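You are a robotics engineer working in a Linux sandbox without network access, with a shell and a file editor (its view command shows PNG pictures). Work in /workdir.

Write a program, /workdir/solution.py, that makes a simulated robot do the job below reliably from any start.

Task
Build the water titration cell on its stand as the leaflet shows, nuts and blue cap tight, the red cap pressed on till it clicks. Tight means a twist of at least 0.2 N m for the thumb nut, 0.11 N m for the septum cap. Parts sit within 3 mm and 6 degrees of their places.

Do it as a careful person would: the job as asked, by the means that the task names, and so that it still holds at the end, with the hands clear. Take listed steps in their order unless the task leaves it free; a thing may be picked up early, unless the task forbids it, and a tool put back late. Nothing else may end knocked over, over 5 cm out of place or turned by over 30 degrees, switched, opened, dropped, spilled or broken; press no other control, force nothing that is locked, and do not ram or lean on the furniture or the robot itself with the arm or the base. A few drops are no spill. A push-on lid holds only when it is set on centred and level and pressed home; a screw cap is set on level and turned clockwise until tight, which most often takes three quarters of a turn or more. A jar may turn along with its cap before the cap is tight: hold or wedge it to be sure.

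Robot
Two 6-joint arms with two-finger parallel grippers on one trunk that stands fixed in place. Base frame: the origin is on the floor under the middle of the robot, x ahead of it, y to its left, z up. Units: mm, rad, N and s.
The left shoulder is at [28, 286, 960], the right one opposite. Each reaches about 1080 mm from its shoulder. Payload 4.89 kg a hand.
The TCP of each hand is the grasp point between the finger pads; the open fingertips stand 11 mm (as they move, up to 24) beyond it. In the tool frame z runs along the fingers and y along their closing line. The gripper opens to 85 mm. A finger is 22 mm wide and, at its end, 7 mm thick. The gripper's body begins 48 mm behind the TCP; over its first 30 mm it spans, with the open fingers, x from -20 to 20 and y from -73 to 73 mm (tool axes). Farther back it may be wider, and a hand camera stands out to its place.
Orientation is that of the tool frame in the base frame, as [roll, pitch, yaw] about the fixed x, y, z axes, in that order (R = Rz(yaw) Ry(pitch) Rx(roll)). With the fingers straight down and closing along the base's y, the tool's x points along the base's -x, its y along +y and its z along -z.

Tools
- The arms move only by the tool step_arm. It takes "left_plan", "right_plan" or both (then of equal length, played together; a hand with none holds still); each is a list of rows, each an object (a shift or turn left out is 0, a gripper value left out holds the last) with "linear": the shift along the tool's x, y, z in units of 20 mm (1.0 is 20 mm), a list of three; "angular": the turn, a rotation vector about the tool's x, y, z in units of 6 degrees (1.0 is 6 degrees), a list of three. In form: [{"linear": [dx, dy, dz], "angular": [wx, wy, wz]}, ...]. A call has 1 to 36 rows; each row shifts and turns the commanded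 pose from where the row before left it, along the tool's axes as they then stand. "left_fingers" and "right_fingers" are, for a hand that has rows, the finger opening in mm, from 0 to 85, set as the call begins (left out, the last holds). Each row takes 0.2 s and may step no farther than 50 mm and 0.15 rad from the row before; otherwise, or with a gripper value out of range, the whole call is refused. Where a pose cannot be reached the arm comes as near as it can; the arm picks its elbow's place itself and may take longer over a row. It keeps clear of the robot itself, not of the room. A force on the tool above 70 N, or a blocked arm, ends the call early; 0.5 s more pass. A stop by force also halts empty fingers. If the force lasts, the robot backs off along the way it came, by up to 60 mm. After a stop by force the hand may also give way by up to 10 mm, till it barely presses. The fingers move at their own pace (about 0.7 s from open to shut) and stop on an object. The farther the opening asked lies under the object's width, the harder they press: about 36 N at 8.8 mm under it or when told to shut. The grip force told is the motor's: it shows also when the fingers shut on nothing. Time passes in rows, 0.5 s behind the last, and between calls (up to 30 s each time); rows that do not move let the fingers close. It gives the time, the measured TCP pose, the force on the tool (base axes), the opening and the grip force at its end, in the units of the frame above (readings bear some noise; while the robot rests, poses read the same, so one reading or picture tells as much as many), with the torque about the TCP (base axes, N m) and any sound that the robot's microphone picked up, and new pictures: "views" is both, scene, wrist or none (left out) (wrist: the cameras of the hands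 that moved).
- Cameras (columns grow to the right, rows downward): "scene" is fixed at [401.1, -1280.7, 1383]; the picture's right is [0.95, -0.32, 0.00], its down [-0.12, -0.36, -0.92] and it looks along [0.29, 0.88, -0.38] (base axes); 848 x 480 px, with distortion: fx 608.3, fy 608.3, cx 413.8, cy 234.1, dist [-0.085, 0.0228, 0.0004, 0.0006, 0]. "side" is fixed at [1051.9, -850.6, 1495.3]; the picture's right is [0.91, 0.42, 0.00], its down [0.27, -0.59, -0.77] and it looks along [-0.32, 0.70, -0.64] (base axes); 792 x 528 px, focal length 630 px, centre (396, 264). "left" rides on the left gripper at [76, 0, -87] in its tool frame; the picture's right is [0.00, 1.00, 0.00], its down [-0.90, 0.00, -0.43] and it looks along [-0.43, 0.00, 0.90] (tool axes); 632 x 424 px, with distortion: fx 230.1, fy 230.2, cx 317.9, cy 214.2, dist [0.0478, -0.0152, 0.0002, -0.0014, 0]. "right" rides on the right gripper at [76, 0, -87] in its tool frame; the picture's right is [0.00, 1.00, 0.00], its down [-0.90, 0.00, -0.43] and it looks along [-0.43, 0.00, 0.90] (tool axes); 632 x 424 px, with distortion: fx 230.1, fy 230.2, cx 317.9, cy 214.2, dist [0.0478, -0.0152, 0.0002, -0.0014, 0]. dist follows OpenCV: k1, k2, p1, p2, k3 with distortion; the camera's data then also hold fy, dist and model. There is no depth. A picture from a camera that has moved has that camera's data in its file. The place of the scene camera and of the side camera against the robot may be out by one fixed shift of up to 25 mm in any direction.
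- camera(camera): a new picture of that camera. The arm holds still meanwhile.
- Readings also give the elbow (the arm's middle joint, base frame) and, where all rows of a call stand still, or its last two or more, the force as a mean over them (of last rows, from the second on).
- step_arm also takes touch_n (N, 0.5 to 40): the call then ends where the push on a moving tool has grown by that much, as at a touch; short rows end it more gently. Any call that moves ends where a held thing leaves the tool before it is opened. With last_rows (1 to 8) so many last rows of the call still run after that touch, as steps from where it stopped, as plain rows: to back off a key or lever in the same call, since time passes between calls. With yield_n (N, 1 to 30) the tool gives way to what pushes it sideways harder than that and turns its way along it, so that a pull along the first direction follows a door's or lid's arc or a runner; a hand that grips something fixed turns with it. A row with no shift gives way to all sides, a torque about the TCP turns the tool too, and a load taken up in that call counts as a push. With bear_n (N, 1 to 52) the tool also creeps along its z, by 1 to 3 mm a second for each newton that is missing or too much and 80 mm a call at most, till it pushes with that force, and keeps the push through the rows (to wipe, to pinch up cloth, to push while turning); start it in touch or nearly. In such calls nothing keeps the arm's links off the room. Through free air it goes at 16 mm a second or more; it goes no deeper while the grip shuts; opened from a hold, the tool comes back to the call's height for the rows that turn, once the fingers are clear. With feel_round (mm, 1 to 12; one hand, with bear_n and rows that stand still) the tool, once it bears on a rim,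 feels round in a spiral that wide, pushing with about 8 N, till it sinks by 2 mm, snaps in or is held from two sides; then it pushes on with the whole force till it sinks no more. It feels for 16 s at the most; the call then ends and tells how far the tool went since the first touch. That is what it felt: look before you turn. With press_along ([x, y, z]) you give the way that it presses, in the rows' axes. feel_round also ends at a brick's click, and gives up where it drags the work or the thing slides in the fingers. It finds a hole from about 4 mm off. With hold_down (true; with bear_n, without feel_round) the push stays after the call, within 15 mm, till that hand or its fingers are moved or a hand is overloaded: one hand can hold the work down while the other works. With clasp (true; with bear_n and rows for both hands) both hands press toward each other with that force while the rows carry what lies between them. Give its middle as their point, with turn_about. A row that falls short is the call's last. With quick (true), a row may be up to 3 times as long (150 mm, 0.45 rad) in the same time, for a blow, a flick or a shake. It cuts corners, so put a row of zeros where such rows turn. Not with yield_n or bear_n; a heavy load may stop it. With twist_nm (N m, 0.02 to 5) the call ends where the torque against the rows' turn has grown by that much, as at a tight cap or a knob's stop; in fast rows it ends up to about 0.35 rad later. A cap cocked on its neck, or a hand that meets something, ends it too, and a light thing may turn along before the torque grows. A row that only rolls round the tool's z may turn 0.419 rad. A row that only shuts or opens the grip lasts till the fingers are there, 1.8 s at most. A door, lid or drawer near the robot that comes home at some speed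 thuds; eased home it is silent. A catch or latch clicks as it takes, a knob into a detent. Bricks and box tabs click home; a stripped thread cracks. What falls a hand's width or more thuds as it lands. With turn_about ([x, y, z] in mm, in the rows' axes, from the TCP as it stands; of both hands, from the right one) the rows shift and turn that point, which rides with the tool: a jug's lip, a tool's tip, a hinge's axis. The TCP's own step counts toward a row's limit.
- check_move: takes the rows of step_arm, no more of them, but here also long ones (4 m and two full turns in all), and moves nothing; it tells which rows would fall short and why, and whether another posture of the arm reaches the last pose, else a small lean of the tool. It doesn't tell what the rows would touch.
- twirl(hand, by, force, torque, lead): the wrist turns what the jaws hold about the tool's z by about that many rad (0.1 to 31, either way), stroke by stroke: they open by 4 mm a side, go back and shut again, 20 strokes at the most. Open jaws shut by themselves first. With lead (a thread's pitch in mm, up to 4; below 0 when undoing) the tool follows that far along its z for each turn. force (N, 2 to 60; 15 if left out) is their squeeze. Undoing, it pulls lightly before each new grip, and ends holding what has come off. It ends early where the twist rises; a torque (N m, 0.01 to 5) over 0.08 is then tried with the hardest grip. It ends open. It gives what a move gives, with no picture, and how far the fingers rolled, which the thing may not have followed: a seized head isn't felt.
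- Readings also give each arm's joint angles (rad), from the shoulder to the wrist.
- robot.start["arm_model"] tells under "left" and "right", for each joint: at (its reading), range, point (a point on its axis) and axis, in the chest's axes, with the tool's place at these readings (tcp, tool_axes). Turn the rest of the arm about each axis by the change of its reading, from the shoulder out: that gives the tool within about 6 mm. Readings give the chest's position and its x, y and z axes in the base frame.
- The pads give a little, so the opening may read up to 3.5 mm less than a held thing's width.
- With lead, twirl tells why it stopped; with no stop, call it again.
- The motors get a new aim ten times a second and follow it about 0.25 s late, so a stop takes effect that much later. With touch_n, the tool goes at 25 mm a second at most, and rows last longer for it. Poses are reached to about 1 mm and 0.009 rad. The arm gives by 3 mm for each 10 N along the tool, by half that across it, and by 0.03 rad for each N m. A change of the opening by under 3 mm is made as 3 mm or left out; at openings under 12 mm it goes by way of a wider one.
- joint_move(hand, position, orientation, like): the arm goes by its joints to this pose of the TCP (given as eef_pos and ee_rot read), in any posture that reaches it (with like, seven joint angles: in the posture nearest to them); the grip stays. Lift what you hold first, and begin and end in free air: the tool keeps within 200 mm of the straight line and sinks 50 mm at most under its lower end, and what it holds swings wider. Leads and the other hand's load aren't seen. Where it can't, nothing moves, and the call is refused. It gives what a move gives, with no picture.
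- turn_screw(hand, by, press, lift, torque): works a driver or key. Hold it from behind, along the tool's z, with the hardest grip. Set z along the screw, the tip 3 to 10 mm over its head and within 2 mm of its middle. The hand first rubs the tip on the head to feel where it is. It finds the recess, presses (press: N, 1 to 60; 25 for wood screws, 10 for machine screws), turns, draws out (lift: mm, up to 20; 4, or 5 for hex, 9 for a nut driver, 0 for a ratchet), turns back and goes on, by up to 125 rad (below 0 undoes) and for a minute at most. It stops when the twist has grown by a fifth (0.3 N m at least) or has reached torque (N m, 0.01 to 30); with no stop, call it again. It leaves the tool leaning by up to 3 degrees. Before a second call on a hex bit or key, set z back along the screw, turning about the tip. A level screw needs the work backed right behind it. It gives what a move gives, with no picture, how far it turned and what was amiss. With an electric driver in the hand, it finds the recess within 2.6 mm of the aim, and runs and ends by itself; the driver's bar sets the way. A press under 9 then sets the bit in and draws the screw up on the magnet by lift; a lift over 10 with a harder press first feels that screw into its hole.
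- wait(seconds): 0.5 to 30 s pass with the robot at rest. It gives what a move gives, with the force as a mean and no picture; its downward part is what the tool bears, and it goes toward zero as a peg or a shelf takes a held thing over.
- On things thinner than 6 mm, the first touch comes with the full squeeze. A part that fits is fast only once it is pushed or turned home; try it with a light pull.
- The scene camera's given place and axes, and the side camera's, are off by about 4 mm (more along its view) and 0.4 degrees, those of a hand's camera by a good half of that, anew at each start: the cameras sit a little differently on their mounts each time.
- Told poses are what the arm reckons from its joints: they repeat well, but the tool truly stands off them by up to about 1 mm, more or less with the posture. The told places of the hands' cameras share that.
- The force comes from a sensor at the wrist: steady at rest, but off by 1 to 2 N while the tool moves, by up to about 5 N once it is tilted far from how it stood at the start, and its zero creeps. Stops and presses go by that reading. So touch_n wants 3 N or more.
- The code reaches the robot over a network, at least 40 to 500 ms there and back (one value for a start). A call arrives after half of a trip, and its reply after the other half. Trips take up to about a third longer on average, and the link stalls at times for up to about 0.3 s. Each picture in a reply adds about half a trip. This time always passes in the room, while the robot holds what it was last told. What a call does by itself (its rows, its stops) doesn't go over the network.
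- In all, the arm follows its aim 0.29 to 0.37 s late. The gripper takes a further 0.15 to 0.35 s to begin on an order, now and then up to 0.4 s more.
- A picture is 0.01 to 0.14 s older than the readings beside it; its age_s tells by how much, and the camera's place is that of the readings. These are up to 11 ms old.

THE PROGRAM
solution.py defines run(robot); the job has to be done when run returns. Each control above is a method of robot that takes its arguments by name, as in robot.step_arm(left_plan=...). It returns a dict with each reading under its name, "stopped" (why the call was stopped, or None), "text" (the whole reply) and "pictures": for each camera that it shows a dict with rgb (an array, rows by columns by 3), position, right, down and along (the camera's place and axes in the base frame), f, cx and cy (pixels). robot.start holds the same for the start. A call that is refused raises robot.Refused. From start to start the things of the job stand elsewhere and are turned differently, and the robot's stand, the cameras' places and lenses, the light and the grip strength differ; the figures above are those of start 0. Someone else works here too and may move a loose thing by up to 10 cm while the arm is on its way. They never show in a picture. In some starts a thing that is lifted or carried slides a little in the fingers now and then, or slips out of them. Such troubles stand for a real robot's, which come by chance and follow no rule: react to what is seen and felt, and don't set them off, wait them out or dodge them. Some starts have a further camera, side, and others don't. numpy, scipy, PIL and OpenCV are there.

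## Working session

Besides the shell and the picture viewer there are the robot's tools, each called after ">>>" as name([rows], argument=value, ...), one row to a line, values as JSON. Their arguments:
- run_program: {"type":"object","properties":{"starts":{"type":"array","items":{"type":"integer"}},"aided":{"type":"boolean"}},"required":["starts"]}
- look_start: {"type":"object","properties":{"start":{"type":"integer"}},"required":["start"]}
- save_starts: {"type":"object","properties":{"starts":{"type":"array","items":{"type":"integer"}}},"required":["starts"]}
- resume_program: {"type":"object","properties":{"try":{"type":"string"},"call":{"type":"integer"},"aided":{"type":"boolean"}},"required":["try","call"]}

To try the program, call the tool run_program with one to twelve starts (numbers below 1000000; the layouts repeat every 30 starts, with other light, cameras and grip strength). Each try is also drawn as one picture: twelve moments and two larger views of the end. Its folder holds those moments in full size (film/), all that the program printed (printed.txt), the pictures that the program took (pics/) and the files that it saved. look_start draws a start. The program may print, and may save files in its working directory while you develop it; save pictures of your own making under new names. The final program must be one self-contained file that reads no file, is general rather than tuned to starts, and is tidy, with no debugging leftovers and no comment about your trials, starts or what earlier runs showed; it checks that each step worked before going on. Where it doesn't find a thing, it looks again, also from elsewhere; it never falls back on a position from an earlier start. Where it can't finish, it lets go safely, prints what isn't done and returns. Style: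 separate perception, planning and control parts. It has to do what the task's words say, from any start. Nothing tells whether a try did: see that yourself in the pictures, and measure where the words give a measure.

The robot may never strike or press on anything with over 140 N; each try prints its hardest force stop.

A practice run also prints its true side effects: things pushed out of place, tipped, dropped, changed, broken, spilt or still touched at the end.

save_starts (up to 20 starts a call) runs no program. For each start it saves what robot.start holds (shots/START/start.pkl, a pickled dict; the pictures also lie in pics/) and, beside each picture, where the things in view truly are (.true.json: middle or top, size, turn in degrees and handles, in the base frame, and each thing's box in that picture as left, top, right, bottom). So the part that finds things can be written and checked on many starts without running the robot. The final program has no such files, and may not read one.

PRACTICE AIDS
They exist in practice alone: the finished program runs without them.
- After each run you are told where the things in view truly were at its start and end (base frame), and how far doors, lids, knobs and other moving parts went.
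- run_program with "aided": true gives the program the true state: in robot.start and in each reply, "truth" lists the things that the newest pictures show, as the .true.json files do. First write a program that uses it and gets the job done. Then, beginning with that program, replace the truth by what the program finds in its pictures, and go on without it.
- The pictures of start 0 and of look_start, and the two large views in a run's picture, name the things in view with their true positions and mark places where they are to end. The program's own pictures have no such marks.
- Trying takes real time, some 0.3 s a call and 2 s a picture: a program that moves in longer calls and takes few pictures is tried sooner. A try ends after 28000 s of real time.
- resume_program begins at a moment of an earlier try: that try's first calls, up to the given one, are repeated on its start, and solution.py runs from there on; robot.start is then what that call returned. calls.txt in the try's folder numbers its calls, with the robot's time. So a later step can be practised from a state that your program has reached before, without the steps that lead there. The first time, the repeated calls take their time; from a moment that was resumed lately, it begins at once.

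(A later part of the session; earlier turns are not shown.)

View /workdir/runs/017_start2/film.png

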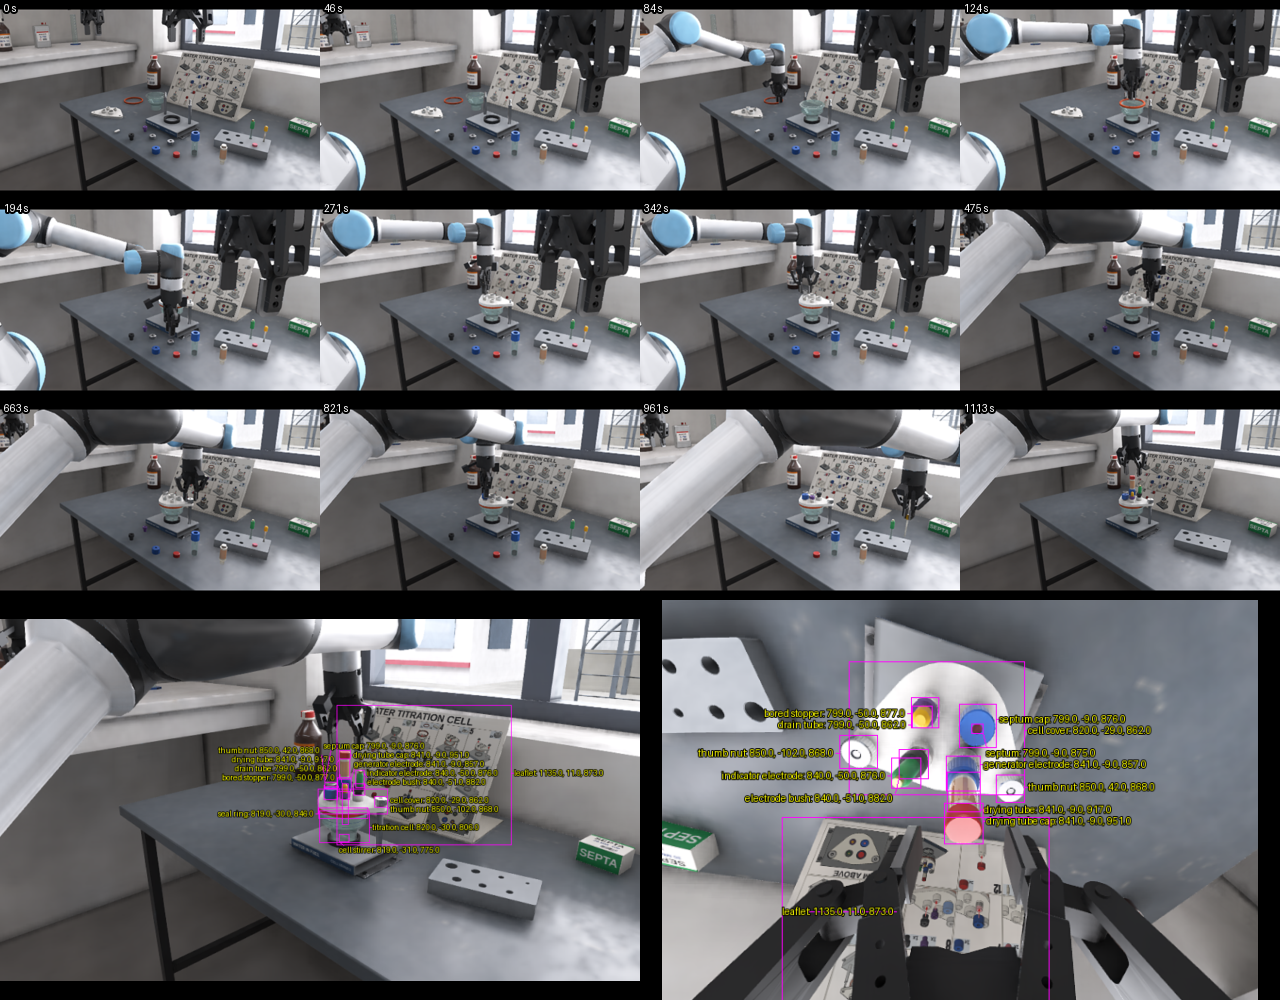

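```bash
cd /workdir/runs; sed -n '/checkpoint hover14/,$p' 017_start2/log.txt | grep "#" | tail -5| cut -c1-330;  sed -n '/checkpoint hover12/,/done12/p' 017_start2/log.txt | grep "#" | tail -6| cut -c1-230; grep -B3 -A1 "stroke 2[34] " 017_start2/log.txt | grep "#" | cut -c1-150;  grep -B2 "stroke 1[01] " 017_start2/log.txt | tail -7 | grep "#" | cut -c1-150; grep -i -c "click" 017_start2/log.txt; grep checkpoint 017_start2/log.txt | awk '{printf "%s:%s ", $3,$5}'
```

```text
   #464 1103s r [842.5  -8.8 972.6] off [-0.6  0.3  5.9] F [ 0.3 -0.5  0.4] T [0.01 0.11 0.03] w 22.6 44.1 {'touch_n': 4} stopped in row 7 (right hand): the force on the tool changed by as much as was asked; the commanded pose now lies on the row's line, as far along as the tool got 
   #465 1106s r [843.7  -8.6 953.8] off [  1.2   0.2 -18.8] F [-1.5 -1.6 22.3] T [-0.12  0.11  0.03] w 22.2 43.5 {'bear_n': 45, 'press_along': [0.14, -0.01, 0.99]}  ['heard: snap']
   #466 1109s r [844.4  -8.4 953.6] off [ 0.5 -0.   6.5] F [ 0.  -0.4 -0.5] T [0.01 0.02 0.04] w 28.5 0.1 {'fingers': 28.2}  
   #467 1110s r [843.3  -8.8 979.4] off [ -0.6  -0.4 -12.7] F [ 0.7 -0.1 -1.5] T [-0.02  0.08  0.03] w 28.5 0.0   
   #468 1112s r [843.3  -8.8 979.5] off [ -0.6  -0.4 -12.6] F [ 0.5 -0.2 -1.4] T [0.02 0.03 0.02] w 50.3 0.0 {'fingers': 50.0}  
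   #430 1040s r [836.   -7.1 967.4] off [ 0.3 -0.  -0.7] F [ 0.6  0.4 -1.5] T [-0.09  0.07  0.  ] w 27.3 43.9   
   #431 1045s r [835.9  -6.5 917.3] off [ 0.2  0.6 19.2] F [ 0.1  1.2 -2.4] T [-0.05  0.16 -0.01] w 27.3 44.3 {'touch_n': 4} stopped in row 22 (right hand): the force on the tool changed by as much as was asked; the commanded pose
   #432 1047s r [835.7  -6.5 905. ] off [ -0.2   0.  -12.3] F [-2.5  2.2  4. ] T [-0.21  0.14 -0.01] w 27.3 43.4 {'bear_n': 8, 'press_along': [0.13, -0.0, 0.99]}  
   #433 1049s r [835.8  -6.5 905.1] off [-0.3  0.3  1.3] F [ 0.2  0.6 -0.5] T [-0.11  0.04  0.02] w 33.1 0.2 {'fingers': 33.3}  
   #434 1051s r [836.4  -7.3 945.3] off [ 0.3 -0.5 -3.5] F [ 0.6  0.1 -1.6] T [-0.06  0.09  0.  ] w 33.1 0.0   
   #435 1053s r [836.4  -7.3 945.3] off [ 0.3 -0.5 -3.5] F [ 0.5 -0.  -1.6] T [-0.06  0.06  0.  ] w 49.9 0.0 {'fingers': 50.0}  
   #171 426s l [851.3  41.5 891.5] off [ 2.6 -2.3  5. ] F [-0.5 -0.1  0. ] T [ 0.02 -0.08  0.01] w 33.1 0.1 {'fingers': 32.5}  
   #172 428s l [850.8  42.5 891.8] off [ 2.1 -1.3  5.3] F [-2.1  1.9  0.8] T [ 0.12 -0.04 -0.01] w 24.2 43.9 {'fingers': 0.0}  
   #173 431s l [850.6  41.3 891.4] off [ 2.  -1.9  5.2] F [-1.2  0.1  0.2] T [ 0.03 -0.03  0.28] w 24.2 43.9 {'twist_nm': 0.32}  
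   #174 435s l [851.1  41.6 891.9] off [ 2.5 -2.2  5.4] F [-1.  -0.5  0.3] T [ 0.08 -0.13  0.02] w 33.1 0.1 {'fingers': 32.5}  
   #175 437s l [850.6  42.5 892.1] off [ 2.  -1.3  5.6] F [-2.7  1.9  0.7] T [ 0.19 -0.12  0.05] w 24.2 43.7 {'fingers': 0.0}  
   #176 438s l [850.9  42.7 892.1] off [ 2.4 -0.5  5.9] F [0.3 0.3 0.2] T [ 0.1  -0.08 -0.37] w 24.2 43.8 {'twist_nm': 0.32} stopped in row 3 (left ha
   #261 681s r [ 850.2 -101.9  891.7] off [-0.6  0.3  5.3] F [ 0.3 -0.5 -1.1] T [0.06 0.04 0.02] w 33.1 0.0 {'fingers': 32.5}  
   #262 683s r [ 850.3 -101.9  891.7] off [-0.5  0.3  5.3] F [ 0.8 -0.8 -1. ] T [0.06 0.04 0.03] w 24.2 43.7 {'fingers': 0.0}  
   #263 686s r [ 850.4 -102.3  891.4] off [-0.1 -0.5  5.3] F [-0.5 -0.9 -1. ] T [ 0.17 -0.05  0.04] w 24.2 43.6 {'twist_nm': 0.32}  
   #264 690s r [ 849.9 -102.3  891.8] off [-0.9 -0.1  5.4] F [ 0.4 -0.3 -0.6] T [0.02 0.05 0.01] w 33.1 0.2 {'fingers': 32.5}  
   #265 693s r [ 850.  -102.4  891.9] off [-0.8 -0.2  5.5] F [ 0.8 -0.3 -0.6] T [-0.02  0.05  0.02] w 24.2 43.9 {'fingers': 0.0}  
   #266 694s r [ 850.  -102.3  891.8] off [-0.4 -0.4  5.7] F [ 0.7  0.5 -0.8] T [-0.03  0.09 -0.4 ] w 24.2 43.6 {'twist_nm': 0.32} stopped in row 6 (r
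   #332 850s r [799.   -9.5 899.6] off [-0.2 -0.6  0.5] F [ 0.9 -0.2 -0.6] T [0.01 0.07 0.01] w 27.3 43.4 {'fingers': 0.0}  
   #333 853s r [798.8  -8.7 899.1] off [-0.1  0.1  0.3] F [-1.8  2.3  0. ] T [0.08 0.13 0.03] w 27.3 44.2 {'twist_nm': 0.2}  
   #335 859s r [799.2  -9.2 899.3] off [ 0.1 -0.5  0.5] F [ 1.3 -0.8 -0.5] T [0.01 0.07 0.01] w 27.3 44.0 {'fingers': 0.0}  
   #336 862s r [799.1  -8.9 898.8] off [ 0.3 -0.3  0.3] F [-0.1  0.3 -0.8] T [-0.04  0.   -0.17] w 27.3 43.2 {'twist_nm': 0.2} stopped in row 11 (righ
0
survey:18 hover0:28 done0:36 hover1:42 done1:52 hover2:61 done2:71 hover3:78 done3:89 hover4:97 done4:180 hover5:188 done5:270 hover6:277 done6:287 hover7:295 done7:340 hover8:350 done8:362 hover9:372 done9:382 hover10:389 done10:399 hover11:406 done11:417 hover12:425 done12:436 hover13:443 done13:452 hover14:459 done14:469 
```

```bash
cd /workdir/runs; sed -n '/checkpoint hover4/,/stroke 4/p' 017_start2/log.txt | grep "#" | tail -15| cut -c1-135; sed -n '/PLAN red/,$p' 017_start2/log.txt | grep "#" | tail -10 | head -5| cut -c1-130; grep -B1 "in hand" 017_start2/log.txt | grep shot | tr -d '\n'; cd ../w; python3 show.py 017_start2:22,28,31,34,37,40,43,46,49,52 -r 52 -s 6 -c 5 -z 35
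```

```text
   #102 213s l [849.9  42.1 894.5] off [-0.1 -1.1 12.5] F [-0.4 -0.4  1.3] T [ 0.01 -0.06 -0.01] w 24.2 44.2 {'touch_n': 4} stopped in 
   #103 214s l [849.9  42.1 894.5] off [0. 0. 0.] F [-1.7 -1.5  0.9] T [-0.01 -0.07 -0.02] w 24.2 43.4 {'fingers': 0.0}  
   #104 217s l [850.1  41.8 894.2] off [0.3 0.3 0. ] F [-2.1 -0.5  4.4] T [ 0.23 -0.22  0.04] w 24.2 43.6 {'bear_n': 4, 'press_along': 
   #105 221s l [849.4  42.4 893.6] off [-0.3  0.3 -0.6] F [-0.4 -0.5  0. ] T [ 0.06 -0.06  0.01] w 33.1 0.1 {'fingers': 32.5}  
   #106 223s l [849.6  42.  893.7] off [-0.1 -0.1 -0.5] F [ 0.5 -1.5  0.4] T [ 0.02 -0.06  0.01] w 24.2 44.0 {'fingers': 0.0}  
   #107 226s l [849.9  42.3 893.4] off [ 0.3  0.8 -0.5] F [1.  0.8 3. ] T [ 0.2  -0.17  0.04] w 24.2 43.8 {'bear_n': 4, 'press_along': 
   #108 230s l [849.5  41.4 892.8] off [-0.3 -0.7 -0.6] F [ 0.  -0.3  0.3] T [0.05 0.   0.02] w 33.1 0.2 {'fingers': 32.5}  
   #109 232s l [849.2  41.8 892.8] off [-0.6 -0.3 -0.6] F [-0.2 -0.2  0.1] T [ 0.08 -0.03  0.01] w 24.2 43.5 {'fingers': 0.0}  
   #110 235s l [849.9  42.7 892.1] off [ 0.2  1.1 -1. ] F [-1.   5.1  2.8] T [ 0.27 -0.2   0.03] w 24.2 43.7 {'bear_n': 4, 'press_along
   #111 239s l [849.2  41.5 891.5] off [-0.5 -1.  -0.6] F [-0.4 -0.5  0.3] T [ 0.06 -0.06  0.01] w 33.1 0.2 {'fingers': 32.5}  
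   #112 241s l [849.2  41.6 891.7] off [-0.5 -0.9 -0.4] F [-0.2 -0.3  0.6] T [ 0.05 -0.04  0.  ] w 24.2 43.7 {'fingers': 0.0}  
   #113 244s l [849.6  43.1 891.4] off [-0.   1.2 -0.4] F [0.2 4.9 4.3] T [ 0.03 -0.06  0.05] w 24.2 43.7 {'bear_n': 4, 'press_along': 
   #114 247s l [849.4  41.1 891. ] off [-0.4 -1.8 -0.4] F [-0.9 -0.3  0.5] T [ 0.05 -0.14  0.02] w 33.1 0.1 {'fingers': 32.5}  
   #115 249s l [849.2  41.4 891.1] off [-0.6 -1.5 -0.3] F [-1.4  0.8  0.4] T [ 0.06 -0.03  0.02] w 24.2 43.4 {'fingers': 0.0}  
   #116 252s l [849.6  42.8 890.6] off [-0.   0.5 -0.5] F [0.8 5.1 0.4] T [ 0.02 -0.08  0.03] w 24.2 43.2 {'twist_nm': 0.32}  
   #458 1094s r [ 661.1 -204.2  781.6] off [0.  0.1 0. ] F [ 0.4 -0.3 -1.2] T [-0.01  0.04  0.02] w 22.6 43.6   
   #459 1097s r [ 841.6  -10.2 1004.5] off [-0.1 -0.5  1.1] F [ 0.7 -0.8 -1.8] T [0.08 0.07 0.03] w 22.6 43.9   
   #461 1098s r [ 841.9   -8.6 1003.5] off [-0.6  0.3 -1. ] F [ 0.5 -0.4 -1.2] T [0.02 0.04 0.03] w 22.6 43.8   
   #462 1100s r [ 842.9   -9.4 1005.2] off [-0.2 -0.3 -0.3] F [ 0.4 -0.3 -1.1] T [0.01 0.04 0.03] w 22.6 43.4   
   #463 1101s r [842.6  -8.7 982.7] off [-0.5  0.4  0. ] F [ 0.7 -0.3 -0.9] T [0.01 0.1  0.04] w 22.6 43.9 {'touch_n': 4}  
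   shot 10   shot 13   shot 19   shot 22   shot 25   shot 28   shot 31   shot 34   shot 37   shot 40   shot 43   shot 46   shot 49   shot 52
```

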